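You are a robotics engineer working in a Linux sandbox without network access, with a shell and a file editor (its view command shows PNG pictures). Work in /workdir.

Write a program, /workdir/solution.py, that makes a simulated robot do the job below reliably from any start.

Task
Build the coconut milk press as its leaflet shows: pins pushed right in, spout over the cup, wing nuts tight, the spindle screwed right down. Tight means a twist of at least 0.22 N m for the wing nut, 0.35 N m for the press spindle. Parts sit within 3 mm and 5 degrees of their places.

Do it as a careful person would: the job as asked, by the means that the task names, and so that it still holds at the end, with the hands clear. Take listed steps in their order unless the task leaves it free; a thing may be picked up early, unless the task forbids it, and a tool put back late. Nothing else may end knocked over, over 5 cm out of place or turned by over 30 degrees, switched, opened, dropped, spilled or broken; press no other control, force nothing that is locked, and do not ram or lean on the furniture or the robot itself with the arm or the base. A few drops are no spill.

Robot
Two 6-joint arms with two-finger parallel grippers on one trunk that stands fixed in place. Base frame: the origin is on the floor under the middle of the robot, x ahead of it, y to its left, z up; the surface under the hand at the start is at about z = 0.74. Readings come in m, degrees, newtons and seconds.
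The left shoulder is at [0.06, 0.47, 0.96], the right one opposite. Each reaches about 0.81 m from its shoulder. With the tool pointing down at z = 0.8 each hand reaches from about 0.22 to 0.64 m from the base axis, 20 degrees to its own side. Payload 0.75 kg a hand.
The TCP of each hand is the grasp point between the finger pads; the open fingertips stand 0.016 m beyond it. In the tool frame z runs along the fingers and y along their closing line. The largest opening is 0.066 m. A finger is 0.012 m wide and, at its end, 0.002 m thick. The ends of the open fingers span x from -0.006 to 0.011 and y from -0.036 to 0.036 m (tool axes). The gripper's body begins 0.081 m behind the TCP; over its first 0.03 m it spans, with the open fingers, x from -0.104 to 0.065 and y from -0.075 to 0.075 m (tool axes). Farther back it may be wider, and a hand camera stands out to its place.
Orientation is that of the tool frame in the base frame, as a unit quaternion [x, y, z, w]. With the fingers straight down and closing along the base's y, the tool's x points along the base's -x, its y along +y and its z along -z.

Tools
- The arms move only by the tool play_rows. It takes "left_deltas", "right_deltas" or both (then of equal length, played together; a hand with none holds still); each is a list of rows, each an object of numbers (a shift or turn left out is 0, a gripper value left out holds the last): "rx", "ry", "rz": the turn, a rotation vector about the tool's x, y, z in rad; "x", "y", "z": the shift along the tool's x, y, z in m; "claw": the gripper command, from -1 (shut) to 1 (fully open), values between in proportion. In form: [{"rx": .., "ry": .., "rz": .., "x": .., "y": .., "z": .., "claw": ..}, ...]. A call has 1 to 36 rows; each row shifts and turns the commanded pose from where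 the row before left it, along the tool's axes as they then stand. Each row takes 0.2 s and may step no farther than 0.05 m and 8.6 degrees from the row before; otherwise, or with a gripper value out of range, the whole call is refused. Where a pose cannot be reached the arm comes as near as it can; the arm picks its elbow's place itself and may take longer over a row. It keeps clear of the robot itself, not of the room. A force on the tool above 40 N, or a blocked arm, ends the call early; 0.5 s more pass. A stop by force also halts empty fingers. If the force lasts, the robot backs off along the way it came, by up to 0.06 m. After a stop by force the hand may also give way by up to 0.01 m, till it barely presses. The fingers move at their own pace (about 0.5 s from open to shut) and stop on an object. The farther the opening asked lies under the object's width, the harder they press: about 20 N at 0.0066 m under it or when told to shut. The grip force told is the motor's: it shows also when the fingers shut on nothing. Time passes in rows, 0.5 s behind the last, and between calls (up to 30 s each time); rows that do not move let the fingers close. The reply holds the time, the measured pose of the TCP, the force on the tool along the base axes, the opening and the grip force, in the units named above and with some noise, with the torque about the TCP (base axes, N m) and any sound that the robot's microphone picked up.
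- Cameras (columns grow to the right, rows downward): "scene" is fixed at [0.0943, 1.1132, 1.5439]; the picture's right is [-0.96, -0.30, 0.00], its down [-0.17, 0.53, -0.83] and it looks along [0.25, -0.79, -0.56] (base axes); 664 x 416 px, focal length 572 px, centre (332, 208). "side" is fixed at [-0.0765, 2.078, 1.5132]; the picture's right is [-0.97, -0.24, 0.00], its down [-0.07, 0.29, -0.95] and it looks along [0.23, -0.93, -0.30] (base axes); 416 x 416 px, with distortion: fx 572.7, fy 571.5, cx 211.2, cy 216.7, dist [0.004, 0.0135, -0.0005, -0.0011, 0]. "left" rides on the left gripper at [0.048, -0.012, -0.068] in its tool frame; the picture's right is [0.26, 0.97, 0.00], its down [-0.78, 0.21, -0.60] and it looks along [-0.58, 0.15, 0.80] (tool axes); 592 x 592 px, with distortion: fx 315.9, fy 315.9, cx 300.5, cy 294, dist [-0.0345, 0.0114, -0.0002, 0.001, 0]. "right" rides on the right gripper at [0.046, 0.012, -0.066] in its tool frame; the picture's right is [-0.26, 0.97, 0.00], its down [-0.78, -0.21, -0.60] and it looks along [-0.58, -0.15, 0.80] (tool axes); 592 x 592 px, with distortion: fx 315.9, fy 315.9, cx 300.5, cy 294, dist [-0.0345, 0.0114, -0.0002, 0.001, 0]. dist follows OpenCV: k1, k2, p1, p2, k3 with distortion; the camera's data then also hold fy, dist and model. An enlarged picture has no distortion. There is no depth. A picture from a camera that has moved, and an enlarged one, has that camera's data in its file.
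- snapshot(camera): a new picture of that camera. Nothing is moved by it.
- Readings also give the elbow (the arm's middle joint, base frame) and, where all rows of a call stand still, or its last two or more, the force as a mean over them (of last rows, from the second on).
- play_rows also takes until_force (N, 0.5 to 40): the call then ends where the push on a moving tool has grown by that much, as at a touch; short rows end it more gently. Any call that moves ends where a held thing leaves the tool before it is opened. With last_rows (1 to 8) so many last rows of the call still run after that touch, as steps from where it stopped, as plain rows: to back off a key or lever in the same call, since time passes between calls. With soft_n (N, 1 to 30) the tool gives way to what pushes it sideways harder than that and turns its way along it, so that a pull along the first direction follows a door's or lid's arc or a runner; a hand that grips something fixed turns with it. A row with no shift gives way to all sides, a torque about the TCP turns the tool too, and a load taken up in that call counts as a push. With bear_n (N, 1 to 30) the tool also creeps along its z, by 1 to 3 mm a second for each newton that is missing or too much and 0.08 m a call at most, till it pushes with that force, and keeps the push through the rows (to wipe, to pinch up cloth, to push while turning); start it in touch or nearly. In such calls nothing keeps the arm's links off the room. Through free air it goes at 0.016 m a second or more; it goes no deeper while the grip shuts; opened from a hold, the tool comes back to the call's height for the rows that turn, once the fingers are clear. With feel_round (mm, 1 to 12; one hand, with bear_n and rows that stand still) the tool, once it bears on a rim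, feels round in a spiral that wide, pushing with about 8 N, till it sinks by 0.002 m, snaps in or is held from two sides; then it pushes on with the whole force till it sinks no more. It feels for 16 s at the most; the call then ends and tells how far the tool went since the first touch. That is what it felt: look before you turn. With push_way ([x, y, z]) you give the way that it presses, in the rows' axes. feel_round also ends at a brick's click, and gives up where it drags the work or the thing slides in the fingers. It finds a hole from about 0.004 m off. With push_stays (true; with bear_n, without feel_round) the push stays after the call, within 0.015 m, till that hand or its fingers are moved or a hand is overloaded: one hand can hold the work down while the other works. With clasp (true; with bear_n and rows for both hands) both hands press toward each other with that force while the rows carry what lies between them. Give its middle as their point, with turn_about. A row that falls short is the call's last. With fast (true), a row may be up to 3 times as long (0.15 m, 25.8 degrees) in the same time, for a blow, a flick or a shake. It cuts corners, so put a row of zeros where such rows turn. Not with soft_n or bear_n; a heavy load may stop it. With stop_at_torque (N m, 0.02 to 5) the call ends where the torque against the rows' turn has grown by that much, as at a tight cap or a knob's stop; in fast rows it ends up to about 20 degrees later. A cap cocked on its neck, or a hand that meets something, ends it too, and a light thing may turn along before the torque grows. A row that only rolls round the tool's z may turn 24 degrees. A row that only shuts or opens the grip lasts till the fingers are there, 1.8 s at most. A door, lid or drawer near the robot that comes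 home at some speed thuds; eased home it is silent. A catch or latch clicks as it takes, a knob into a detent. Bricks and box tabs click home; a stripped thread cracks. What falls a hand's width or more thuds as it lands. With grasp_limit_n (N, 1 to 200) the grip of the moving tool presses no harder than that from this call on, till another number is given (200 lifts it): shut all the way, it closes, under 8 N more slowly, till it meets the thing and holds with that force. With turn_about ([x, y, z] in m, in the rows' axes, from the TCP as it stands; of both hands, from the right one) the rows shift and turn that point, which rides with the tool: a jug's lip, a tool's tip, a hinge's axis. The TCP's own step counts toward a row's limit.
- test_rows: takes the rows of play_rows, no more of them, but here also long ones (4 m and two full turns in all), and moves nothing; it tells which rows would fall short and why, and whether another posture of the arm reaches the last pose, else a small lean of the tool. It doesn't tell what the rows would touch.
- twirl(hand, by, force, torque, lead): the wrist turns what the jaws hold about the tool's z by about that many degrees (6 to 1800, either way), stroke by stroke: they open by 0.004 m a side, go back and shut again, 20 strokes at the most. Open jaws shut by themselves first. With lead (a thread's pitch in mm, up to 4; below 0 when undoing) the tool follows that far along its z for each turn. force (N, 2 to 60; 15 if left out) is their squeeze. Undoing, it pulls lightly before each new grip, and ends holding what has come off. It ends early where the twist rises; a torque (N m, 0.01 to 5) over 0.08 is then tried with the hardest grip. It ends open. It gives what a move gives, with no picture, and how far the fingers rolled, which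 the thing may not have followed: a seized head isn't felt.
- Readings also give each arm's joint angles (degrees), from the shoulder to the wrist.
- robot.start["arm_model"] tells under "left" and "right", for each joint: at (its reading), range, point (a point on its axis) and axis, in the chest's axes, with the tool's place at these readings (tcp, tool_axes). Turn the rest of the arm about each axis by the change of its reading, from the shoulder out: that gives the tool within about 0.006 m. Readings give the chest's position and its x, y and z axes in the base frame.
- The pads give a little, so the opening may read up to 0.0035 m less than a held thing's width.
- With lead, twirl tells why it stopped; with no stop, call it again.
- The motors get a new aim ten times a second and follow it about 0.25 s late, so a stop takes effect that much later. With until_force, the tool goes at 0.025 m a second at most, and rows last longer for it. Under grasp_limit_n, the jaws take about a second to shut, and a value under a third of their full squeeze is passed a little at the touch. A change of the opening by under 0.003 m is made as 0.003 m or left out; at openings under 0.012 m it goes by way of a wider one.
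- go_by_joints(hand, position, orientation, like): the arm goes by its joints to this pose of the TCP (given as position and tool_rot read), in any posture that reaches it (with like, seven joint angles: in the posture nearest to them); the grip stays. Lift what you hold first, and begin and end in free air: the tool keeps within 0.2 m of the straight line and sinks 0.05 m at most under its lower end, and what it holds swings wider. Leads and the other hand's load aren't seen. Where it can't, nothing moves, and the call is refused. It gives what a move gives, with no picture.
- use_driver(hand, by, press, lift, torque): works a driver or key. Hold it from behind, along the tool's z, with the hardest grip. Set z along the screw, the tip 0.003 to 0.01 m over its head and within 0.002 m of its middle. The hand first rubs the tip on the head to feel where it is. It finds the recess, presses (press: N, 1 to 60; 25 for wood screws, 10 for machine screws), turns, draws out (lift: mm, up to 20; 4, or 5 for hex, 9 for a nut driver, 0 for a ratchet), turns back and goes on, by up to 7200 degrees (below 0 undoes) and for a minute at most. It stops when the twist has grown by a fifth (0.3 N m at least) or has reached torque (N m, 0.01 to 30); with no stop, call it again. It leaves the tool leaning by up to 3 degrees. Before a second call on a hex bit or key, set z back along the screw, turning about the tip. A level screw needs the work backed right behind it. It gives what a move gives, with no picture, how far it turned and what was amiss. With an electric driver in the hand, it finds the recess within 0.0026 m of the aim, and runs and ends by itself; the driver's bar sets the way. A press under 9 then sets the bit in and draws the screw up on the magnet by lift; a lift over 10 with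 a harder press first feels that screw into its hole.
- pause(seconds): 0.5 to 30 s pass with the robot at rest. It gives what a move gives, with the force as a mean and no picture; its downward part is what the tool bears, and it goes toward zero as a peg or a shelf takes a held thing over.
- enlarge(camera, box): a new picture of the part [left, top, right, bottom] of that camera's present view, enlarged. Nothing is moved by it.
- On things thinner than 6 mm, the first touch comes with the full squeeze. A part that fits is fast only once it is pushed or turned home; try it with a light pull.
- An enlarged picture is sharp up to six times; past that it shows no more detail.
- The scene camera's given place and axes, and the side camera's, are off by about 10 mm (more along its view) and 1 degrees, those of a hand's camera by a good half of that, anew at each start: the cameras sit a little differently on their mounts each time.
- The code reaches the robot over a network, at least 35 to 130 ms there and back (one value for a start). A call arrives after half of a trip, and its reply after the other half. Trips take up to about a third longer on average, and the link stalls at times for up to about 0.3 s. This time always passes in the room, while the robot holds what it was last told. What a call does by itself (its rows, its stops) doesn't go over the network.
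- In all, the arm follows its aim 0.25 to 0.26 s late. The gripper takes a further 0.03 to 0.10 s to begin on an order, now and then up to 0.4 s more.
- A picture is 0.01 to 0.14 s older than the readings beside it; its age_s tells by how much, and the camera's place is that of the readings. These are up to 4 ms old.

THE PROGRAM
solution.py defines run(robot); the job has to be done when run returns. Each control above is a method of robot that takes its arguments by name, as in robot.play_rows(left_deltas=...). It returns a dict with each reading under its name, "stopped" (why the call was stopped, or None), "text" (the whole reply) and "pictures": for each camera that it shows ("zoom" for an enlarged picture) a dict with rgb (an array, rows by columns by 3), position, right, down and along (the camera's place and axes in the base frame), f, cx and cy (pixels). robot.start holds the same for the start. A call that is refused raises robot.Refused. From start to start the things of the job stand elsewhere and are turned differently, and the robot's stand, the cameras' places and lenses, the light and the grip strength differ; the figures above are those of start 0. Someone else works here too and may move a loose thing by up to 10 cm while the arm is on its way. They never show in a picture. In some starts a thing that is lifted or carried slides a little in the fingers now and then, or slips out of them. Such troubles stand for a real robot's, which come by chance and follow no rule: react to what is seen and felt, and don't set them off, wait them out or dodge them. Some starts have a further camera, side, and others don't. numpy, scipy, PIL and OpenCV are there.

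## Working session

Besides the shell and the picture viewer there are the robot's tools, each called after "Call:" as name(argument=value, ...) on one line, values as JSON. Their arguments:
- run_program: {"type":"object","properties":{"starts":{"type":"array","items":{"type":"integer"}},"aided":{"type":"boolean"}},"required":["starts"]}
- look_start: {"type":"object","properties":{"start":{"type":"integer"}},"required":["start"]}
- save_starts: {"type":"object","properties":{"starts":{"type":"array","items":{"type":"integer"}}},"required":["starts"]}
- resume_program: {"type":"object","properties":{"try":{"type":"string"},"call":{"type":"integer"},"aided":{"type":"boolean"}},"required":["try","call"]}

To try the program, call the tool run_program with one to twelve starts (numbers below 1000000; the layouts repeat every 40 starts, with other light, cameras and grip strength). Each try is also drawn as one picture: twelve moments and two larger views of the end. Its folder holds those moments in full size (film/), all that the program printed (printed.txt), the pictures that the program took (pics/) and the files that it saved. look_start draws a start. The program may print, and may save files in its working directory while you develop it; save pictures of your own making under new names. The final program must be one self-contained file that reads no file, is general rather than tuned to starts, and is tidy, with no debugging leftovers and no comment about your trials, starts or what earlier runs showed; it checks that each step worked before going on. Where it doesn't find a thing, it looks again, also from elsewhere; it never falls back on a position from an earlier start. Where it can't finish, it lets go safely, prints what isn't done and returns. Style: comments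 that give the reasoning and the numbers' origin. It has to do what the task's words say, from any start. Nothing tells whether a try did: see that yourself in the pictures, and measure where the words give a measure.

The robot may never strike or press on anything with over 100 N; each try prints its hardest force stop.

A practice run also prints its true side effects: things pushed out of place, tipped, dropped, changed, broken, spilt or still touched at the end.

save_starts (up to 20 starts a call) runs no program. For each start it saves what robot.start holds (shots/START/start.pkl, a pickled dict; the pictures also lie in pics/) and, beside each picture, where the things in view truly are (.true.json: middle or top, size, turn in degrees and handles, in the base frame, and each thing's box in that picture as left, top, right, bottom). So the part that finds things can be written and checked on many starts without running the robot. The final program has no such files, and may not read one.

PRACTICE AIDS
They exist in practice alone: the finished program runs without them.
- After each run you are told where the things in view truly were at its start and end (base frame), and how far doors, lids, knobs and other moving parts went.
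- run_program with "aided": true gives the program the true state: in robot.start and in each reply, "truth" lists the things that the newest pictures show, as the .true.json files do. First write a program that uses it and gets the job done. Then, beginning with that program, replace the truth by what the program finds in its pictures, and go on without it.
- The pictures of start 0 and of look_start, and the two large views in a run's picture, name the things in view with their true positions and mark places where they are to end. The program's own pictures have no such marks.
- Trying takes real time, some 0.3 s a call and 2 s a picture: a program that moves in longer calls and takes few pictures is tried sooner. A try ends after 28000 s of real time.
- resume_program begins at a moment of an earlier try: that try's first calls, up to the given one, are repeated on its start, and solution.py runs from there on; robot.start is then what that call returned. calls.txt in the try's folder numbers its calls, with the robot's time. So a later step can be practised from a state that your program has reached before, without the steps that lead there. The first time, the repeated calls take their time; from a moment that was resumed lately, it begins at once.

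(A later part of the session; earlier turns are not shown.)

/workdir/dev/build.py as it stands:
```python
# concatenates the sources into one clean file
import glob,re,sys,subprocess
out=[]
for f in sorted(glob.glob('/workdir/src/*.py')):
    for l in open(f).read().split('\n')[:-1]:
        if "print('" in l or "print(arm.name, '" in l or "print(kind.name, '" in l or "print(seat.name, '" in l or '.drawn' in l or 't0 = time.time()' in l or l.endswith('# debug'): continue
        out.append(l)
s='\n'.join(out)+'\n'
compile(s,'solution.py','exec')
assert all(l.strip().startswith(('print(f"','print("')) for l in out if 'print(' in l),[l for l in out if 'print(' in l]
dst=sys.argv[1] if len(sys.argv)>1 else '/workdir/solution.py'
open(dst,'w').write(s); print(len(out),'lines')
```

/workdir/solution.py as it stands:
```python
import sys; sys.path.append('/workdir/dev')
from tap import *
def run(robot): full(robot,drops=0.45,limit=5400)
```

```bash
cd /workdir; cp -r src /tmp/src_bak10; python dev/build.py; wc -l solution.py; grep -n "print(" solution.py; python -c "import solution"; cat src/90_job.py
```

```text
3045 lines
3045 solution.py
3013:                print(f"Trouble: {trouble}.")
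3037:        print(f"Giving up: {reason}.")
3041:    print(f"Not done: {', '.join(undone)}." if undone else "The press is built.")


# ---------------------------------------------------------------- the job

# The leaflet's steps in their order; before them the base is brought within reach.
STEPS = ("cup", "left post", "right post", "left pin", "right pin", "pan", "basket", "plunger", "crosshead",
         "left nut", "right nut", "spindle")
PATIENCE = 3 * 3600  # s of real time; well short of the 28000 s at which a run is cut off


class Stuck(Exception):
    """The job can't be finished."""


class Job:
    def __init__(self, robot):
        self.rig = Rig(robot)
        self.eyes = Eyes(self.rig)
        self.finder = Finder(self.rig, self.eyes)
        self.planner = Planner(self.rig)
        self.hands = Hands(self.rig, self.eyes, self.finder)
        self.done = []
        self.deadline = time.monotonic() + PATIENCE

    def part(self, name):
        """The part that sits in the seat of this name."""
        return next((t for t in self.rig.things if t.seat == name), None)

    def seat(self, name):
        """The leaflet's places, each told from the parts that are there before it."""
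        base, side = self.finder.base, 1 if name.startswith("left") else -1
        post = self.part(name.split()[0] + " post")

        def on(thing, x, y, z, turned_by=np.eye(4)):
            return lambda: thing.T @ shift(x * MM, y * MM, z * MM) @ turned_by

        if name == "cup":
            return Seat(name, CUP, on(base, CUP_X, 0, PLATE), [base], 4)
        if name.endswith("post"):
            return Seat(name, POST, on(base, 0, side * POST_Y, PLATE), [base], SOCKET_TOP - PLATE)
        if name.endswith("pin"):
            return Seat(name, PIN, on(base, -SOCKET_X, side * POST_Y, PIN_Z, ALONG_X), [base], 31.2, 24, (0, 0, 31.2), Z, 0.04, force=25)
        if name == "pan":
            return Seat(name, PAN, on(base, 0, 0, RECESS_Z), [base], 8.7, radius=0.09)
        if name == "basket":
            return Seat(name, BASKET, on(self.part("pan"), 0, 0, PAN_FLOOR), [self.part("pan")], 6.5, radius=0.07)
        if name == "plunger":
            return Seat(name, PLUNGER, on(self.part("basket"), 0, 0, 0), [self.part("basket")], 65, radius=0.06)
        if name == "crosshead":
            posts = [self.part("left post"), self.part("right post")]

            def across():
                left, right = (carry(p.T, (SHOULDER_Z + 20) * MM * Z) for p in posts)
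                return frame(base.T[:3, 2], left - right, (left + right) / 2) @ shift(z=-20 * MM)

            return Seat(name, CROSSHEAD, across, posts, STUD_TOP - SHOULDER_Z, radius=0.105, wriggle=3.5)
        crosshead = self.part("crosshead")
        # A nut slides 3.5 mm onto its stud before the thread begins, the spindle 27 mm into its boss.
        if name.endswith("nut"):
            return Seat(name, NUT, on(post, 0, 0, STUD_TOP - 3.5), [post, crosshead], 3.5, 24, radius=0.035, wriggle=2.5, travel=8.5)
        return Seat(name, SPINDLE, on(crosshead, 0, 0, -1), [crosshead], 27, 24, travel=13.4)

    def put_aside(self, arm, T):
        """Put the held part down at the pose T, and see how it has come to lie."""
        thing = arm.held
        self.hands.put_down(arm, T)
        self.rig.things.remove(thing)
        try:
            fit = self.finder.close_up(thing.kind, thing.T)
        finally:
            self.rig.things.append(thing)
        print('   put down %.2f' % fit.merit, change(thing.T, fit.T) / np.repeat([MM, DEG], 3))
        if fit.merit < LIKELY:
            raise Lost(thing)
        thing.T = fit.T

    def tow(self):
        tower = Tower(self.rig, self.hands, self.planner)
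        for _ in range(7):
            if arm := self.holder():
                self.put_aside(arm, self.planner.aside(arm))
            arm, bite, poses, near = tower.choose()
            print('tow', tower.awkwardness(self.finder.base.T), arm and (arm.name, bite.centre, poses[-1][:2, 3], tower.awkwardness(poses[-1]), [t.name for t in near]))
            if not arm:
                return
            if near:
                plan = tower.clearing(near[0], poses)
                if not plan.arm:
                    tower.fixed.append(near[0])
                    continue
                self.hands.take(plan)
                self.put_aside(plan.arm, plan.end)
            else:
                tower.pull(arm, bite, poses)
                self.finder.relocate(arm)

    def holder(self):
        return next((arm for arm in self.rig.arms if arm.held), None)

    def fetch(self, seat):
        """Get a part for a seat into a hand that can put it in. Gives the arm and the part's pose there."""
        planner = self.planner
        for _ in range(4):
            if arm := self.holder():
                end = planner.onward(arm, planner.target(arm.held, seat)) if arm.held.kind is seat.kind else None
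                if end is not None and not arm.bite.rough and arm.bite.penalty < 1.5:
                    return arm, end
                self.put_aside(arm, planner.aside(arm))
            if all(t.seat for t in self.finder.found(seat.kind)):
                self.finder.find([seat.kind])
            loose = [t for t in self.finder.found(seat.kind) if not t.seat]
            if not loose:
                raise Stuck(f"no loose {seat.kind.name} is to be seen")
            # One that went in only part of the way comes first.
            out = -seat.inward * (seat.depth + 0.014) * (seat.kind not in (PIN, *THREADS))
            again = [planner.move(Spot(self.rig, t, t.T @ t.kind.symmetries, out), planner.target(t, seat)) for t in loose if t.anchor]
            t0 = time.time()
            plan, final = (again[0], True) if again and again[0].arm else planner.toward(seat, loose)
            print(seat.name, 'plan %.2f' % plan.cost, final, plan.arm and (plan.arm.name, plan.bite.centre / MM, plan.bite.width, round(angle(plan.start[:3, :3] @ plan.bite.G[:3, 2], -Z) / DEG), round(angle(plan.end[:3, :3] @ plan.bite.G[:3, 2], -Z) / DEG), plan.end[:3, 3]), '%.1fs' % (time.time() - t0))
            if not plan.arm:  # perhaps it lies otherwise than it seemed
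                raise Lost(loose[0])
            self.hands.take(plan)
            if final:
                return plan.arm, plan.end
            plan.arm.held.detours += 1
            self.put_aside(plan.arm, plan.end)
        raise Trouble(f"the {seat.kind.name} doesn't come to lie within reach")

    def square_up(self):
        """Each measurement leaves some of the arm's error in the things. So start from how they must
        be: the base flat on the table, and the parts that guide others in the middle of their play."""
        base = self.finder.base
        base.T = pose(rot(heading(base.T[:3, 0]) * Z), (*base.T[:2, 3], TABLE))
        for name in self.done:
            thing, seat = self.part(name), self.seat(name)
            thing.attach(base)
            if thing.kind in (POST, PAN, BASKET, CROSSHEAD):
                thing.T = seat.place() @ seat.variant(thing.T)

    def step(self, name):
        self.square_up()
        seat = self.seat(name)
        if not self.part(name):
            arm, end = self.fetch(seat)
            thing = arm.held
            self.hands.fit(arm, seat, end)
            thing.seat = name
            self.hands.leave(arm, self.finder.base)
        thing = self.part(name)
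        tight = not seat.travel or Fork(self.hands, thing, seat).drive()
        if not (tight and any(self.hands.inspect(thing, seat) for _ in range(2))):  # a second look, before it is taken again
            if not (seat.travel and seat.entered(thing, seat.depth + 3 * MM)):  # well on its thread, it is just driven again
                thing.seat = None
            raise Trouble(f"the {thing.name} doesn't sit right")
        self.done.append(name)

    def recover(self, trouble, thorough):
        """Get the hands free, and find out where things are now; if thorough, the base too."""
        rig, base = self.rig, self.finder.base
        lost = [trouble.thing] if isinstance(trouble, Lost) else []
        for arm in rig.arms:
            if arm.held and arm.width < 0.8 * MM:  # the fingers have shut on nothing
                lost.append(arm.held)
                arm.held.attach(None)
                arm.held = None
            elif arm.tried:  # next time, holds unlike this one come first
                for bite in arm.tried[0].bites:
                    bite.penalty += (0.3 if lost else 0.8) * (norm(change(bite.G, arm.tried[1].G)[3:]) < 25 * DEG)
            arm.tried = arm.held and arm.tried
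            with contextlib.suppress(HeldBack):
                self.hands.back_off(arm)
        if thorough and base and base not in lost:
            lost.insert(0, base)
        # From their rests the arms are in neither each other's way nor a camera's.
        rig.park_all([arm for arm in rig.arms if not arm.held])
        if arm := self.holder():
            try:
                self.hands.check_hold(arm)
            except Trouble:
                self.put_aside(arm, self.planner.aside(arm))
        if lost:
            rig.park_all(rig.arms)
        for thing in lost:
            self.finder.find_again(thing)

    def insist(self, action, *arguments, tries=14):
        """Try something till it works, recovering after each mishap. When they mount up, the base
        may have been moved unnoticed."""
        trouble = None
        for count in range(tries):
            if time.monotonic() > self.deadline:
                raise Stuck("time is up")
            try:
                if trouble:
                    self.recover(trouble, count % 4 == 3)
                return action(*arguments)
            except (Trouble, ValueError) as caught:  # a picture with too little in it can upset a fit
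                trouble = caught
                print('!!', __import__('traceback').format_exc(limit=-3) if not isinstance(caught, Trouble) else '')
                print(f"Trouble: {trouble}.")
        raise Stuck(trouble)

    def build(self):
        self.insist(self.finder.survey, tries=3)
        with contextlib.suppress(Stuck):  # the arms may reach the base where it is, if awkwardly
            self.insist(self.tow, tries=4)
        for name in STEPS:
            self.insist(self.step, name)

    def clear_hands(self):
        """Put down what is still held, and take both arms out of the way."""
        for arm in self.rig.arms:
            with contextlib.suppress(Trouble):
                self.hands.back_off(arm)
                if arm.held:
                    self.hands.put_down(arm, self.planner.aside(arm))
        self.rig.park_all(self.rig.arms)


def finish(job):
    try:
        job.build()
    except Stuck as reason:
        print(f"Giving up: {reason}.")
    finally:
        job.clear_hands()
    undone = [name for name in STEPS if name not in job.done]
    print(f"Not done: {', '.join(undone)}." if undone else "The press is built.")


def run(robot):
    finish(Job(robot))
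```

Call:
run_program(starts=[60,61])

```text
start 60: the program ran to its end; ended at 1746 s after 1003 calls; force stops 0; side effects: none; picture: runs/045_start60/film.png
truly, at the start (base frame, m): press base middle [0.499, 0.065, 0.768], turned -99.0 degrees; white milk cup middle [0.4, 0.518, 0.765], turned 130.0 degrees; drip pan middle [0.42, 0.316, 0.763], turned 41.0 degrees; press basket middle [0.641, 0.467, 0.779], turned -125.0 degrees; press plunger middle [0.603, 0.275, 0.785], turned 160.0 degrees; press post middle [0.567, -0.12, 0.831], turned -85.0 degrees; locking pin middle [0.373, -0.136, 0.755], turned -85.0 degrees; press post middle [0.572, -0.18, 0.831], turned -85.0 degrees; locking pin middle [0.417, -0.268, 0.755], turned -122.0 degrees; press crosshead middle [0.484, -0.212, 0.761], turned -85.0 degrees; wing nut middle [0.339, -0.293, 0.756], turned -163.0 degrees; wing nut middle [0.438, -0.359, 0.749], turned 109.0 degrees; press spindle middle [0.632, -0.313, 0.76], turned -51.0 degrees; press frame board middle [0.474, -0.213, 0.765], turned -85.0 degrees
truly, at the end (base frame, m): press base middle [0.364, 0.028, 0.768], turned -90.0 degrees; white milk cup middle [0.302, 0.029, 0.771], turned 175.0 degrees; drip pan middle [0.383, 0.028, 0.803], turned -91.0 degrees; press basket middle [0.397, 0.028, 0.832], turned 129.0 degrees; press plunger middle [0.398, 0.027, 0.837], turned 144.0 degrees; press post middle [0.395, -0.052, 0.835], turned -92.0 degrees; locking pin middle [0.384, -0.052, 0.768], turned -92.0 degrees; press post middle [0.397, 0.108, 0.835], turned -92.0 degrees; locking pin middle [0.386, 0.108, 0.768], turned -93.0 degrees; press crosshead middle [0.396, 0.028, 0.903], turned 90.0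 degrees; wing nut middle [0.397, 0.108, 0.917], turned 166.0 degrees; wing nut middle [0.395, -0.052, 0.917], turned 28.0 degrees; press spindle middle [0.396, 0.028, 0.919], turned 91.0 degrees; press basket board middle [0.495, 0.376, 0.744], turned -95.0 degrees
Trouble: the pin isn't where it was seen.
Trouble: the right arm stopped: stopped in row 17 (right hand): the held thing left the tool; the commanded pose is now the measured one.
Trouble: the right arm stopped: stopped in row 10 (right hand): the held thing left the tool; the commanded pose is now the measured one.
Trouble: the left arm stopped: stopped in row 1 (right hand): the held thing left the tool; the commanded pose is now the measured one.
Trouble: the right arm stopped: stopped in row 7 (right hand): the held thing left the tool; the commanded pose is now the measured one.
The press is built.

start 61: the program ran to its end; ended at 1626 s after 918 calls; force stops 0; side effects: none; picture: runs/045_start61/film.png
truly, at the start (base frame, m): press base middle [0.463, 0.005, 0.768], turned -103.0 degrees; white milk cup middle [0.433, 0.4, 0.767], turned -28.0 degrees; drip pan middle [0.443, 0.231, 0.763], turned -8.0 degrees; press basket middle [0.55, 0.43, 0.78], turned 158.0 degrees; press plunger middle [0.617, 0.265, 0.783], turned -121.0 degrees; press post middle [0.566, -0.203, 0.831], turned -95.0 degrees; locking pin middle [0.32, -0.21, 0.76], turned -86.0 degrees; press post middle [0.561, -0.262, 0.831], turned -95.0 degrees; locking pin middle [0.367, -0.247, 0.755], turned -95.0 degrees; press crosshead middle [0.47, -0.28, 0.761], turned -95.0 degrees; wing nut middle [0.357, -0.413, 0.748], turned 34.0 degrees; wing nut middle [0.513, -0.394, 0.756], turned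 9.0 degrees; press spindle middle [0.612, -0.371, 0.755], turned 123.0 degrees; press frame board middle [0.46, -0.279, 0.765], turned -95.0 degrees; press basket board middle [0.455, 0.322, 0.744], turned -92.0 degrees
truly, at the end (base frame, m): press base middle [0.347, -0.006, 0.768], turned -94.0 degrees; white milk cup middle [0.286, -0.002, 0.771], turned -63.0 degrees; drip pan middle [0.366, -0.006, 0.803], turned -95.0 degrees; press basket middle [0.379, -0.008, 0.832], turned 112.0 degrees; press plunger middle [0.38, -0.009, 0.837], turned -127.0 degrees; press post middle [0.373, -0.088, 0.835], turned 84.0 degrees; locking pin middle [0.362, -0.087, 0.768], turned -94.0 degrees; press post middle [0.385, 0.072, 0.835], turned -96.0 degrees; locking pin middle [0.374, 0.073, 0.768], turned -97.0 degrees; press crosshead middle [0.379, -0.008, 0.903], turned 86.0 degrees; wing nut middle [0.373, -0.088, 0.917], turned -142.0 degrees; wing nut middle [0.385, 0.072, 0.917], turned 157.0 degrees; press spindle middle [0.379, -0.008, 0.919], turned 88.0 degrees; press basket board middle [0.455, 0.322, 0.744], turned -92.0 degrees; press frame board middle [0.459, -0.279, 0.765], turned -95.0 degrees
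Trouble: the pin lies otherwise than it seemed.
Trouble: the fingers don't get round the wing nut.
The press is built.
```

```bash
cd /workdir; cp solution.py /tmp/solution_045.py; ls runs | tail -3; ls runs/045_start60
```

```text
044_start58
045_start60
045_start61
calls.txt
film
film.png
pics
printed.txt
solution.py
```

View /workdir/runs/045_start60/film.png

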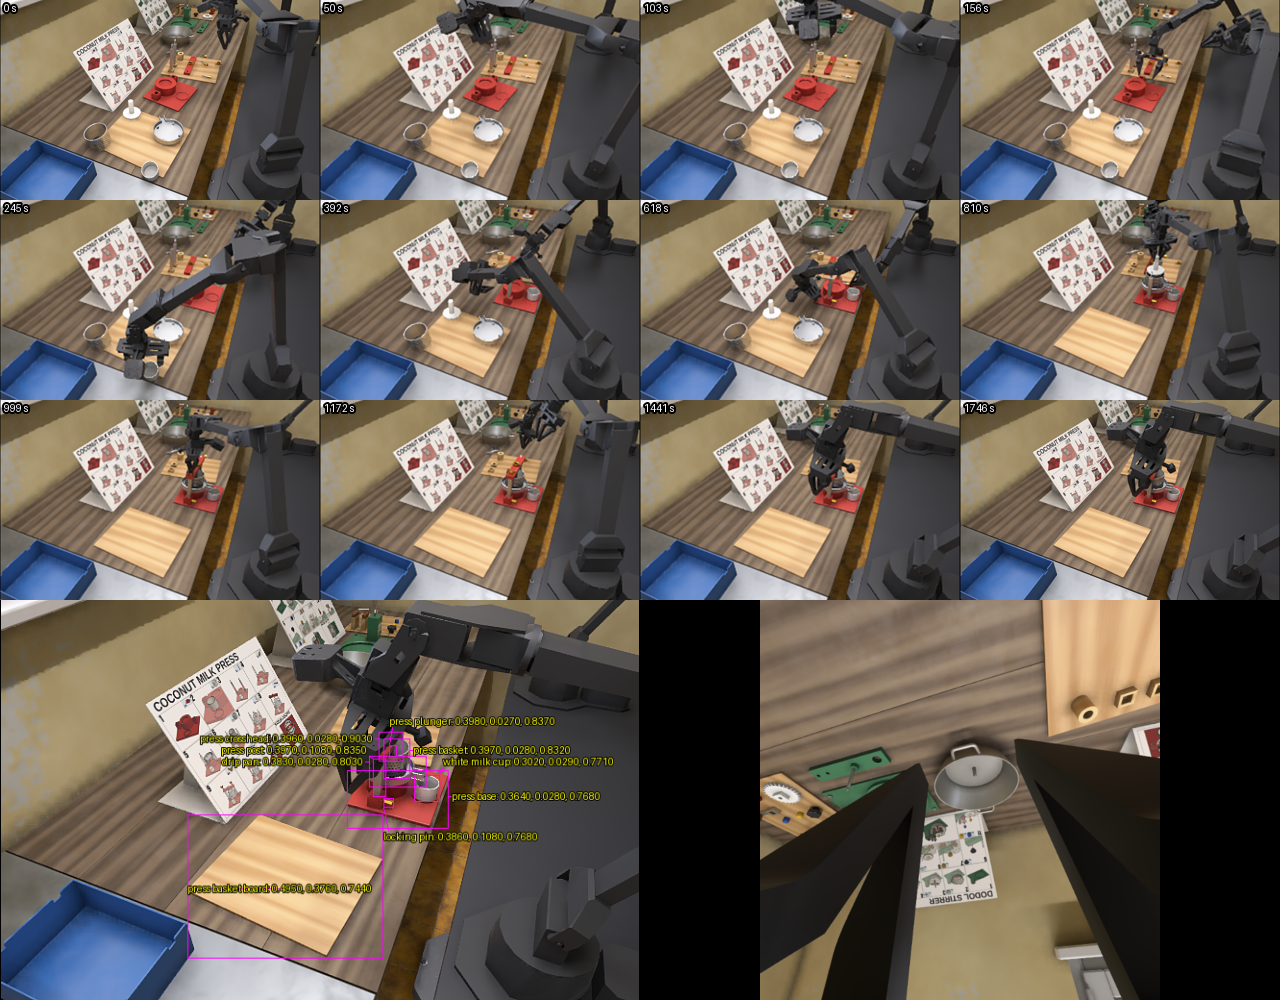

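Call:
run_program(starts=[62,63,64,66,67,68,69,71])

```text
start 62: the program ran to its end; ended at 730 s after 399 calls; force stops 0; side effects: press post1 is still touched; picture: runs/046_start62/film.png
truly, at the start (base frame, m): press base middle [0.492, -0.03, 0.768], turned -79.0 degrees; white milk cup middle [0.444, 0.335, 0.767], turned -26.0 degrees; drip pan middle [0.378, 0.192, 0.763], turned 105.0 degrees; press basket middle [0.58, 0.372, 0.78], turned -81.0 degrees; press plunger middle [0.532, 0.176, 0.785], turned -30.0 degrees; press post middle [0.552, -0.228, 0.831], turned -92.0 degrees; locking pin middle [0.315, -0.245, 0.755], turned -69.0 degrees; press post middle [0.55, -0.288, 0.831], turned -92.0 degrees; locking pin middle [0.356, -0.282, 0.755], turned -92.0 degrees; press crosshead middle [0.459, -0.31, 0.761], turned -92.0 degrees; wing nut middle [0.306, -0.338, 0.756], turned 166.0 degrees; wing nut middle [0.371, -0.328, 0.756], turned 85.0 degrees; press spindle middle [0.558, -0.402, 0.76], turned 114.0 degrees; press basket board middle [0.482, 0.257, 0.744], turned -95.0 degrees; press frame board middle [0.449, -0.31, 0.765], turned -92.0 degrees
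truly, at the end (base frame, m): press base middle [0.36, -0.026, 0.768], turned -86.0 degrees; white milk cup middle [0.297, -0.032, 0.771], turned 127.0 degrees; drip pan middle [0.378, 0.192, 0.763], turned 105.0 degrees; press basket middle [0.58, 0.372, 0.78], turned -81.0 degrees; press plunger middle [0.532, 0.176, 0.785], turned -30.0 degrees; press post middle [0.387, 0.056, 0.835], turned -86.0 degrees; locking pin middle [0.315, -0.245, 0.755], turned -69.0 degrees; press post middle [0.042, 0.109, 0.148], turned -61.0 degrees; locking pin middle [0.356, -0.282, 0.755], turned -92.0 degrees; press crosshead middle [0.459, -0.31, 0.761], turned -92.0 degrees; wing nut middle [0.306, -0.338, 0.756], turned 166.0 degrees; wing nut middle [0.371, -0.328, 0.756], turned 85.0 degrees; press spindle middle [0.557, -0.401, 0.76], turned 114.0 degrees; press frame board middle [0.449, -0.31, 0.765], turned -92.0 degrees; press basket board middle [0.482, 0.257, 0.744], turned -95.0 degrees
Trouble: the post doesn't show in the hand.
Trouble: the post isn't where it was seen.
Giving up: no loose post is to be seen.
Not done: right post, left pin, right pin, pan, basket, plunger, crosshead, left nut, right nut, spindle.

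start 63: the program ran to its end; ended at 823 s after 462 calls; force stops 0; side effects: press pin0 on the floor; picture: runs/046_start63/film.png
truly, at the start (base frame, m): press base middle [0.406, -0.003, 0.768], turned -80.0 degrees; white milk cup middle [0.355, 0.374, 0.767], turned -28.0 degrees; drip pan middle [0.337, 0.243, 0.763], turned 95.0 degrees; press basket middle [0.631, 0.309, 0.772], turned 32.0 degrees; press plunger middle [0.467, 0.343, 0.785], turned -2.0 degrees; press post middle [0.524, -0.203, 0.831], turned -84.0 degrees; locking pin middle [0.29, -0.16, 0.747], turned -20.0 degrees; press post middle [0.531, -0.262, 0.831], turned -84.0 degrees; locking pin middle [0.354, -0.21, 0.755], turned -153.0 degrees; press crosshead middle [0.444, -0.297, 0.761], turned -84.0 degrees; wing nut middle [0.315, -0.393, 0.756], turned 65.0 degrees; wing nut middle [0.388, -0.342, 0.756], turned 113.0 degrees; press spindle middle [0.565, -0.41, 0.76], turned 134.0 degrees; press basket board middle [0.391, 0.28, 0.744], turned -86.0 degrees; press frame board middle [0.434, -0.298, 0.765], turned -84.0 degrees; press leaflet middle [0.77, -0.043, 0.873], turned -91.0 degrees
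truly, at the end (base frame, m): press base middle [0.349, 0.028, 0.768], turned -86.0 degrees; white milk cup middle [0.288, 0.023, 0.771], turned 157.0 degrees; drip pan middle [0.344, 0.248, 0.763], turned 98.0 degrees; press basket middle [0.631, 0.309, 0.772], turned 32.0 degrees; press plunger middle [0.467, 0.343, 0.785], turned -2.0 degrees; press post middle [0.387, -0.049, 0.835], turned -86.0 degrees; locking pin middle [0.216, -0.189, 0.007], turned -29.0 degrees; press post middle [0.375, 0.11, 0.835], turned -86.0 degrees; locking pin middle [0.364, 0.109, 0.768], turned -86.0 degrees; press crosshead middle [0.444, -0.297, 0.761], turned -84.0 degrees; wing nut middle [0.315, -0.393, 0.756], turned 65.0 degrees; wing nut middle [0.388, -0.342, 0.756], turned 113.0 degrees; press spindle middle [0.574, -0.414, 0.76], turned 146.0 degrees; press basket board middle [0.392, 0.28, 0.744], turned -86.0 degrees; press frame board middle [0.434, -0.298, 0.765], turned -84.0 degrees
Trouble: the left arm stopped: stopped in row 12 (left hand): the held thing left the tool; the commanded pose is now the measured one.
Trouble: the robot holds the right arm back.
Giving up: no loose pin is to be seen.
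Not done: right pin, pan, basket, plunger, crosshead, left nut, right nut, spindle.

start 64: the program ran to its end; ended at 1643 s after 893 calls; force stops 0; side effects: none; picture: runs/046_start64/film.png
truly, at the start (base frame, m): press base middle [0.488, -0.047, 0.768], turned -76.0 degrees; white milk cup middle [0.362, 0.381, 0.767], turned 98.0 degrees; drip pan middle [0.384, 0.205, 0.763], turned 165.0 degrees; press basket middle [0.614, 0.329, 0.78], turned 17.0 degrees; press plunger middle [0.592, 0.154, 0.784], turned -177.0 degrees; press post middle [0.57, -0.23, 0.831], turned -90.0 degrees; locking pin middle [0.345, -0.233, 0.755], turned -120.0 degrees; press post middle [0.57, -0.29, 0.831], turned -90.0 degrees; locking pin middle [0.376, -0.332, 0.755], turned -91.0 degrees; press crosshead middle [0.48, -0.315, 0.761], turned -90.0 degrees; wing nut middle [0.369, -0.452, 0.749], turned -164.0 degrees; wing nut middle [0.387, -0.406, 0.756], turned 19.0 degrees; press spindle middle [0.578, -0.444, 0.755], turned -5.0 degrees; press frame board middle [0.47, -0.315, 0.765], turned -90.0 degrees; press basket board middle [0.481, 0.291, 0.744], turned -92.0 degrees
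truly, at the end (base frame, m): press base middle [0.355, -0.021, 0.768], turned -92.0 degrees; white milk cup middle [0.293, -0.019, 0.771], turned 97.0 degrees; drip pan middle [0.374, -0.022, 0.803], turned -93.0 degrees; press basket middle [0.387, -0.023, 0.832], turned -14.0 degrees; press plunger middle [0.386, -0.023, 0.837], turned -149.0 degrees; press post middle [0.384, -0.102, 0.835], turned -93.0 degrees; locking pin middle [0.38, 0.058, 0.768], turned -94.0 degrees; press post middle [0.391, 0.058, 0.835], turned -93.0 degrees; locking pin middle [0.372, -0.102, 0.768], turned -92.0 degrees; press crosshead middle [0.387, -0.022, 0.903], turned -92.0 degrees; wing nut middle [0.384, -0.102, 0.917], turned -153.0 degrees; wing nut middle [0.391, 0.058, 0.917], turned 152.0 degrees; press spindle middle [0.387, -0.022, 0.919], turned -151.0 degrees; press frame board middle [0.47, -0.315, 0.765], turned -90.0 degrees; press basket board middle [0.481, 0.291, 0.744], turned -92.0 degrees
Trouble: the base isn't where it was seen.
Trouble: the pan isn't where it was seen.
Trouble: the fingers don't get round the spindle.
The press is built.

start 66: the program ran to its end; ended at 1788 s after 978 calls; force stops 0; side effects: none; picture: runs/046_start66/film.png
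truly, at the start (base frame, m): press base middle [0.506, 0.003, 0.768], turned -79.0 degrees; white milk cup middle [0.521, 0.449, 0.767], turned 139.0 degrees; drip pan middle [0.659, 0.402, 0.763], turned 176.0 degrees; press basket middle [0.4, 0.471, 0.777], turned -111.0 degrees; press plunger middle [0.392, 0.307, 0.785], turned 163.0 degrees; press post middle [0.62, -0.18, 0.831], turned -90.0 degrees; locking pin middle [0.34, -0.188, 0.747], turned 19.0 degrees; press post middle [0.62, -0.24, 0.831], turned -90.0 degrees; locking pin middle [0.452, -0.271, 0.755], turned -71.0 degrees; press crosshead middle [0.53, -0.265, 0.761], turned -90.0 degrees; wing nut middle [0.417, -0.414, 0.748], turned 3.0 degrees; wing nut middle [0.505, -0.42, 0.748], turned 106.0 degrees; press spindle middle [0.645, -0.37, 0.76], turned -39.0 degrees; press frame board middle [0.52, -0.265, 0.765], turned -90.0 degrees; press basket board middle [0.529, 0.328, 0.744], turned -93.0 degrees
truly, at the end (base frame, m): press base middle [0.415, -0.016, 0.768], turned -91.0 degrees; white milk cup middle [0.353, -0.016, 0.771], turned -72.0 degrees; drip pan middle [0.434, -0.017, 0.803], turned -91.0 degrees; press basket middle [0.448, -0.017, 0.832], turned 38.0 degrees; press plunger middle [0.448, -0.018, 0.837], turned -4.0 degrees; press post middle [0.449, 0.063, 0.835], turned -92.0 degrees; locking pin middle [0.438, 0.063, 0.768], turned -92.0 degrees; press post middle [0.445, -0.097, 0.835], turned -92.0 degrees; locking pin middle [0.434, -0.096, 0.768], turned -91.0 degrees; press crosshead middle [0.448, -0.017, 0.903], turned -91.0 degrees; wing nut middle [0.449, 0.063, 0.917], turned 165.0 degrees; wing nut middle [0.445, -0.097, 0.917], turned -170.0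 degrees; press spindle middle [0.448, -0.017, 0.919], turned 74.0 degrees; press basket board middle [0.529, 0.328, 0.744], turned -93.0 degrees
Trouble: the base isn't where it was seen.
Trouble: the base isn't where it was seen.
Trouble: the pin isn't where it was seen.
Trouble: the pin doesn't sit right.
The press is built.

start 67: the program ran to its end; ended at 1858 s after 991 calls; force stops 0; side effects: none; picture: runs/046_start67/film.png
truly, at the start (base frame, m): press base middle [0.471, 0.146, 0.768], turned -90.0 degrees; white milk cup middle [0.425, 0.501, 0.767], turned 19.0 degrees; drip pan middle [0.415, 0.357, 0.763], turned 20.0 degrees; press basket middle [0.546, 0.528, 0.78], turned 168.0 degrees; press plunger middle [0.73, 0.505, 0.777], turned 33.0 degrees; press post middle [0.566, -0.06, 0.831], turned -90.0 degrees; locking pin middle [0.392, -0.013, 0.747], turned -97.0 degrees; press post middle [0.566, -0.12, 0.831], turned -90.0 degrees; locking pin middle [0.375, -0.159, 0.755], turned -34.0 degrees; press crosshead middle [0.476, -0.145, 0.761], turned -90.0 degrees; wing nut middle [0.342, -0.281, 0.75], turned -16.0 degrees; wing nut middle [0.485, -0.281, 0.749], turned 8.0 degrees; press spindle middle [0.594, -0.241, 0.76], turned 93.0 degrees; press frame board middle [0.466, -0.145, 0.765], turned -90.0 degrees; press basket board middle [0.47, 0.425, 0.744], turned -90.0 degrees
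truly, at the end (base frame, m): press base middle [0.36, 0.098, 0.768], turned -86.0 degrees; white milk cup middle [0.297, 0.093, 0.771], turned -52.0 degrees; drip pan middle [0.378, 0.099, 0.803], turned -86.0 degrees; press basket middle [0.391, 0.099, 0.832], turned 112.0 degrees; press plunger middle [0.392, 0.098, 0.837], turned 51.0 degrees; press post middle [0.397, 0.02, 0.835], turned -88.0 degrees; locking pin middle [0.385, 0.02, 0.768], turned -88.0 degrees; press post middle [0.386, 0.179, 0.835], turned -87.0 degrees; locking pin middle [0.375, 0.179, 0.768], turned -87.0 degrees; press crosshead middle [0.392, 0.099, 0.903], turned -86.0 degrees; wing nut middle [0.386, 0.179, 0.917], turned 138.0 degrees; wing nut middle [0.397, 0.02, 0.917], turned -159.0 degrees; press spindle middle [0.392, 0.099, 0.919], turned 109.0 degrees; press basket board middle [0.47, 0.425, 0.744], turned -90.0 degrees
Trouble: the pin doesn't sit right.
Trouble: the pin doesn't sit right.
Trouble: the pin isn't where it was seen.
The press is built.

start 68: the program ran to its end; ended at 1614 s after 918 calls; force stops 0; side effects: none; picture: runs/046_start68/film.png
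truly, at the start (base frame, m): press base middle [0.462, 0.062, 0.768], turned -81.0 degrees; white milk cup middle [0.348, 0.467, 0.765], turned 58.0 degrees; drip pan middle [0.425, 0.324, 0.763], turned -100.0 degrees; press basket middle [0.664, 0.377, 0.778], turned 146.0 degrees; press plunger middle [0.554, 0.245, 0.785], turned -69.0 degrees; press post middle [0.563, -0.133, 0.831], turned -89.0 degrees; locking pin middle [0.301, -0.111, 0.75], turned -122.0 degrees; press post middle [0.564, -0.193, 0.831], turned -89.0 degrees; locking pin middle [0.329, -0.233, 0.755], turned -122.0 degrees; press crosshead middle [0.474, -0.219, 0.761], turned -89.0 degrees; wing nut middle [0.297, -0.366, 0.748], turned 169.0 degrees; wing nut middle [0.386, -0.36, 0.748], turned 7.0 degrees; press spindle middle [0.559, -0.324, 0.76], turned -75.0 degrees; press frame board middle [0.464, -0.22, 0.765], turned -89.0 degrees
truly, at the end (base frame, m): press base middle [0.364, 0.028, 0.768], turned -86.0 degrees; white milk cup middle [0.301, 0.025, 0.771], turned 64.0 degrees; drip pan middle [0.383, 0.031, 0.803], turned -86.0 degrees; press basket middle [0.397, 0.031, 0.832], turned 138.0 degrees; press plunger middle [0.397, 0.032, 0.837], turned -78.0 degrees; press post middle [0.401, -0.049, 0.835], turned -87.0 degrees; locking pin middle [0.39, -0.05, 0.768], turned -86.0 degrees; press post middle [0.389, 0.111, 0.835], turned -87.0 degrees; locking pin middle [0.378, 0.11, 0.768], turned -88.0 degrees; press crosshead middle [0.395, 0.032, 0.903], turned -86.0 degrees; wing nut middle [0.389, 0.111, 0.917], turned 167.0 degrees; wing nut middle [0.401, -0.049, 0.917], turned -164.0 degrees; press spindle middle [0.395, 0.032, 0.919], turned 107.0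 degrees; press basket board middle [0.491, 0.364, 0.744], turned -100.0 degrees
Trouble: the robot holds the right arm back.
The press is built.

start 69: the program ran to its end; ended at 1653 s after 893 calls; force stops 0; side effects: none; picture: runs/046_start69/film.png
truly, at the start (base frame, m): press base middle [0.5, 0.006, 0.768], turned -100.0 degrees; white milk cup middle [0.489, 0.387, 0.767], turned 78.0 degrees; drip pan middle [0.398, 0.236, 0.763], turned -174.0 degrees; press basket middle [0.368, 0.436, 0.779], turned -101.0 degrees; press plunger middle [0.612, 0.261, 0.785], turned -100.0 degrees; press post middle [0.57, -0.18, 0.831], turned -90.0 degrees; locking pin middle [0.341, -0.185, 0.755], turned -7.0 degrees; press post middle [0.57, -0.24, 0.831], turned -90.0 degrees; locking pin middle [0.346, -0.256, 0.755], turned 175.0 degrees; press crosshead middle [0.48, -0.265, 0.761], turned -90.0 degrees; wing nut middle [0.343, -0.361, 0.756], turned 42.0 degrees; wing nut middle [0.424, -0.305, 0.756], turned 5.0 degrees; press spindle middle [0.638, -0.394, 0.752], turned -170.0 degrees; press frame board middle [0.47, -0.265, 0.765], turned -90.0 degrees; press basket board middle [0.489, 0.315, 0.744], turned -93.0 degrees
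truly, at the end (base frame, m): press base middle [0.355, 0.039, 0.768], turned -92.0 degrees; white milk cup middle [0.295, 0.041, 0.771], turned -120.0 degrees; drip pan middle [0.374, 0.038, 0.803], turned -93.0 degrees; press basket middle [0.387, 0.036, 0.832], turned 62.0 degrees; press plunger middle [0.388, 0.035, 0.837], turned -123.0 degrees; press post middle [0.384, -0.043, 0.835], turned -95.0 degrees; locking pin middle [0.372, -0.042, 0.768], turned -94.0 degrees; press post middle [0.391, 0.117, 0.835], turned -94.0 degrees; locking pin middle [0.379, 0.118, 0.768], turned -94.0 degrees; press crosshead middle [0.387, 0.038, 0.903], turned 88.0 degrees; wing nut middle [0.391, 0.117, 0.917], turned 160.0 degrees; wing nut middle [0.384, -0.043, 0.917], turned -155.0 degrees; press spindle middle [0.387, 0.038, 0.919], turned 88.0 degrees; press basket board middle [0.489, 0.315, 0.744], turned -93.0 degrees; press frame board middle [0.47, -0.264, 0.765], turned -90.0 degrees
Trouble: the left arm stopped: stopped in row 6 (left hand): the held thing left the tool; the commanded pose is now the measured one.
The press is built.

start 71: the program ran to its end; ended at 1699 s after 928 calls; force stops 0; side effects: none; picture: runs/046_start71/film.png
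truly, at the start (base frame, m): press base middle [0.475, 0.105, 0.768], turned -92.0 degrees; white milk cup middle [0.379, 0.46, 0.767], turned 138.0 degrees; drip pan middle [0.444, 0.309, 0.763], turned -86.0 degrees; press basket middle [0.596, 0.436, 0.78], turned -140.0 degrees; press plunger middle [0.592, 0.31, 0.785], turned -86.0 degrees; press post middle [0.567, -0.103, 0.831], turned -86.0 degrees; locking pin middle [0.361, -0.078, 0.755], turned 0.0 degrees; press post middle [0.571, -0.163, 0.831], turned -86.0 degrees; locking pin middle [0.345, -0.201, 0.755], turned 60.0 degrees; press crosshead middle [0.483, -0.194, 0.761], turned -86.0 degrees; wing nut middle [0.344, -0.298, 0.756], turned -51.0 degrees; wing nut middle [0.436, -0.339, 0.749], turned -104.0 degrees; press spindle middle [0.62, -0.305, 0.76], turned -111.0 degrees; press frame board middle [0.473, -0.195, 0.765], turned -86.0 degrees
truly, at the end (base frame, m): press base middle [0.361, 0.044, 0.768], turned -87.0 degrees; white milk cup middle [0.299, 0.041, 0.771], turned 80.0 degrees; drip pan middle [0.381, 0.044, 0.803], turned -88.0 degrees; press basket middle [0.394, 0.044, 0.832], turned 176.0 degrees; press plunger middle [0.394, 0.044, 0.837], turned -112.0 degrees; press post middle [0.397, -0.034, 0.835], turned -90.0 degrees; locking pin middle [0.386, -0.035, 0.768], turned -89.0 degrees; press post middle [0.39, 0.125, 0.835], turned -90.0 degrees; locking pin middle [0.378, 0.125, 0.768], turned -90.0 degrees; press crosshead middle [0.393, 0.045, 0.903], turned -87.0 degrees; wing nut middle [0.39, 0.125, 0.917], turned 164.0 degrees; wing nut middle [0.397, -0.034, 0.917], turned -163.0 degrees; press spindle middle [0.393, 0.045, 0.919], turned 93.0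 degrees; press basket board middle [0.498, 0.363, 0.744], turned -86.0 degrees
Trouble: the pin isn't where it was seen.
Trouble: the left arm stopped: stopped in row 8 (left hand): the held thing left the tool; the commanded pose is now the measured one.
The press is built.
```

```bash
cd /workdir; head -c 600 runs/046_start62/calls.txt; echo; grep -n -i "left the tool\|stop" runs/046_start62/calls.txt | head; ls runs/046_start62/pics | wc -l; ls runs/046_start62/pics | tail -5
```

```text
1 0.8 s play_rows
2 0.8 s enlarge
3 1.8 s play_rows
4 1.9 s enlarge
5 2.9 s go_by_joints
6 4.3 s play_rows
7 4.3 s enlarge
8 5.9 s play_rows
9 6.0 s enlarge
10 10.2 s play_rows
11 10.3 s enlarge
12 11.2 s go_by_joints
13 13.2 s play_rows
14 13.2 s enlarge
15 21.2 s play_rows
16 22.6 s play_rows
17 22.6 s enlarge
18 28.0 s play_rows
19 28.1 s enlarge
20 30.2 s play_rows
21 30.2 s enlarge
22 34.1 s play_rows
23 34.2 s enlarge
24 42.1 s play_rows
25 43.3 s play_rows
26 43.3 s enlarge
27 48.9 s play_rows
28 48.9 s enlarge
29 51.6 s play_rows
30 51.7 s enlarge
31 54.8 s play_rows
32 54.8 s enlarge

276
439_zoom.png
441_zoom.json
441_zoom.png
443_zoom.json
443_zoom.png
```

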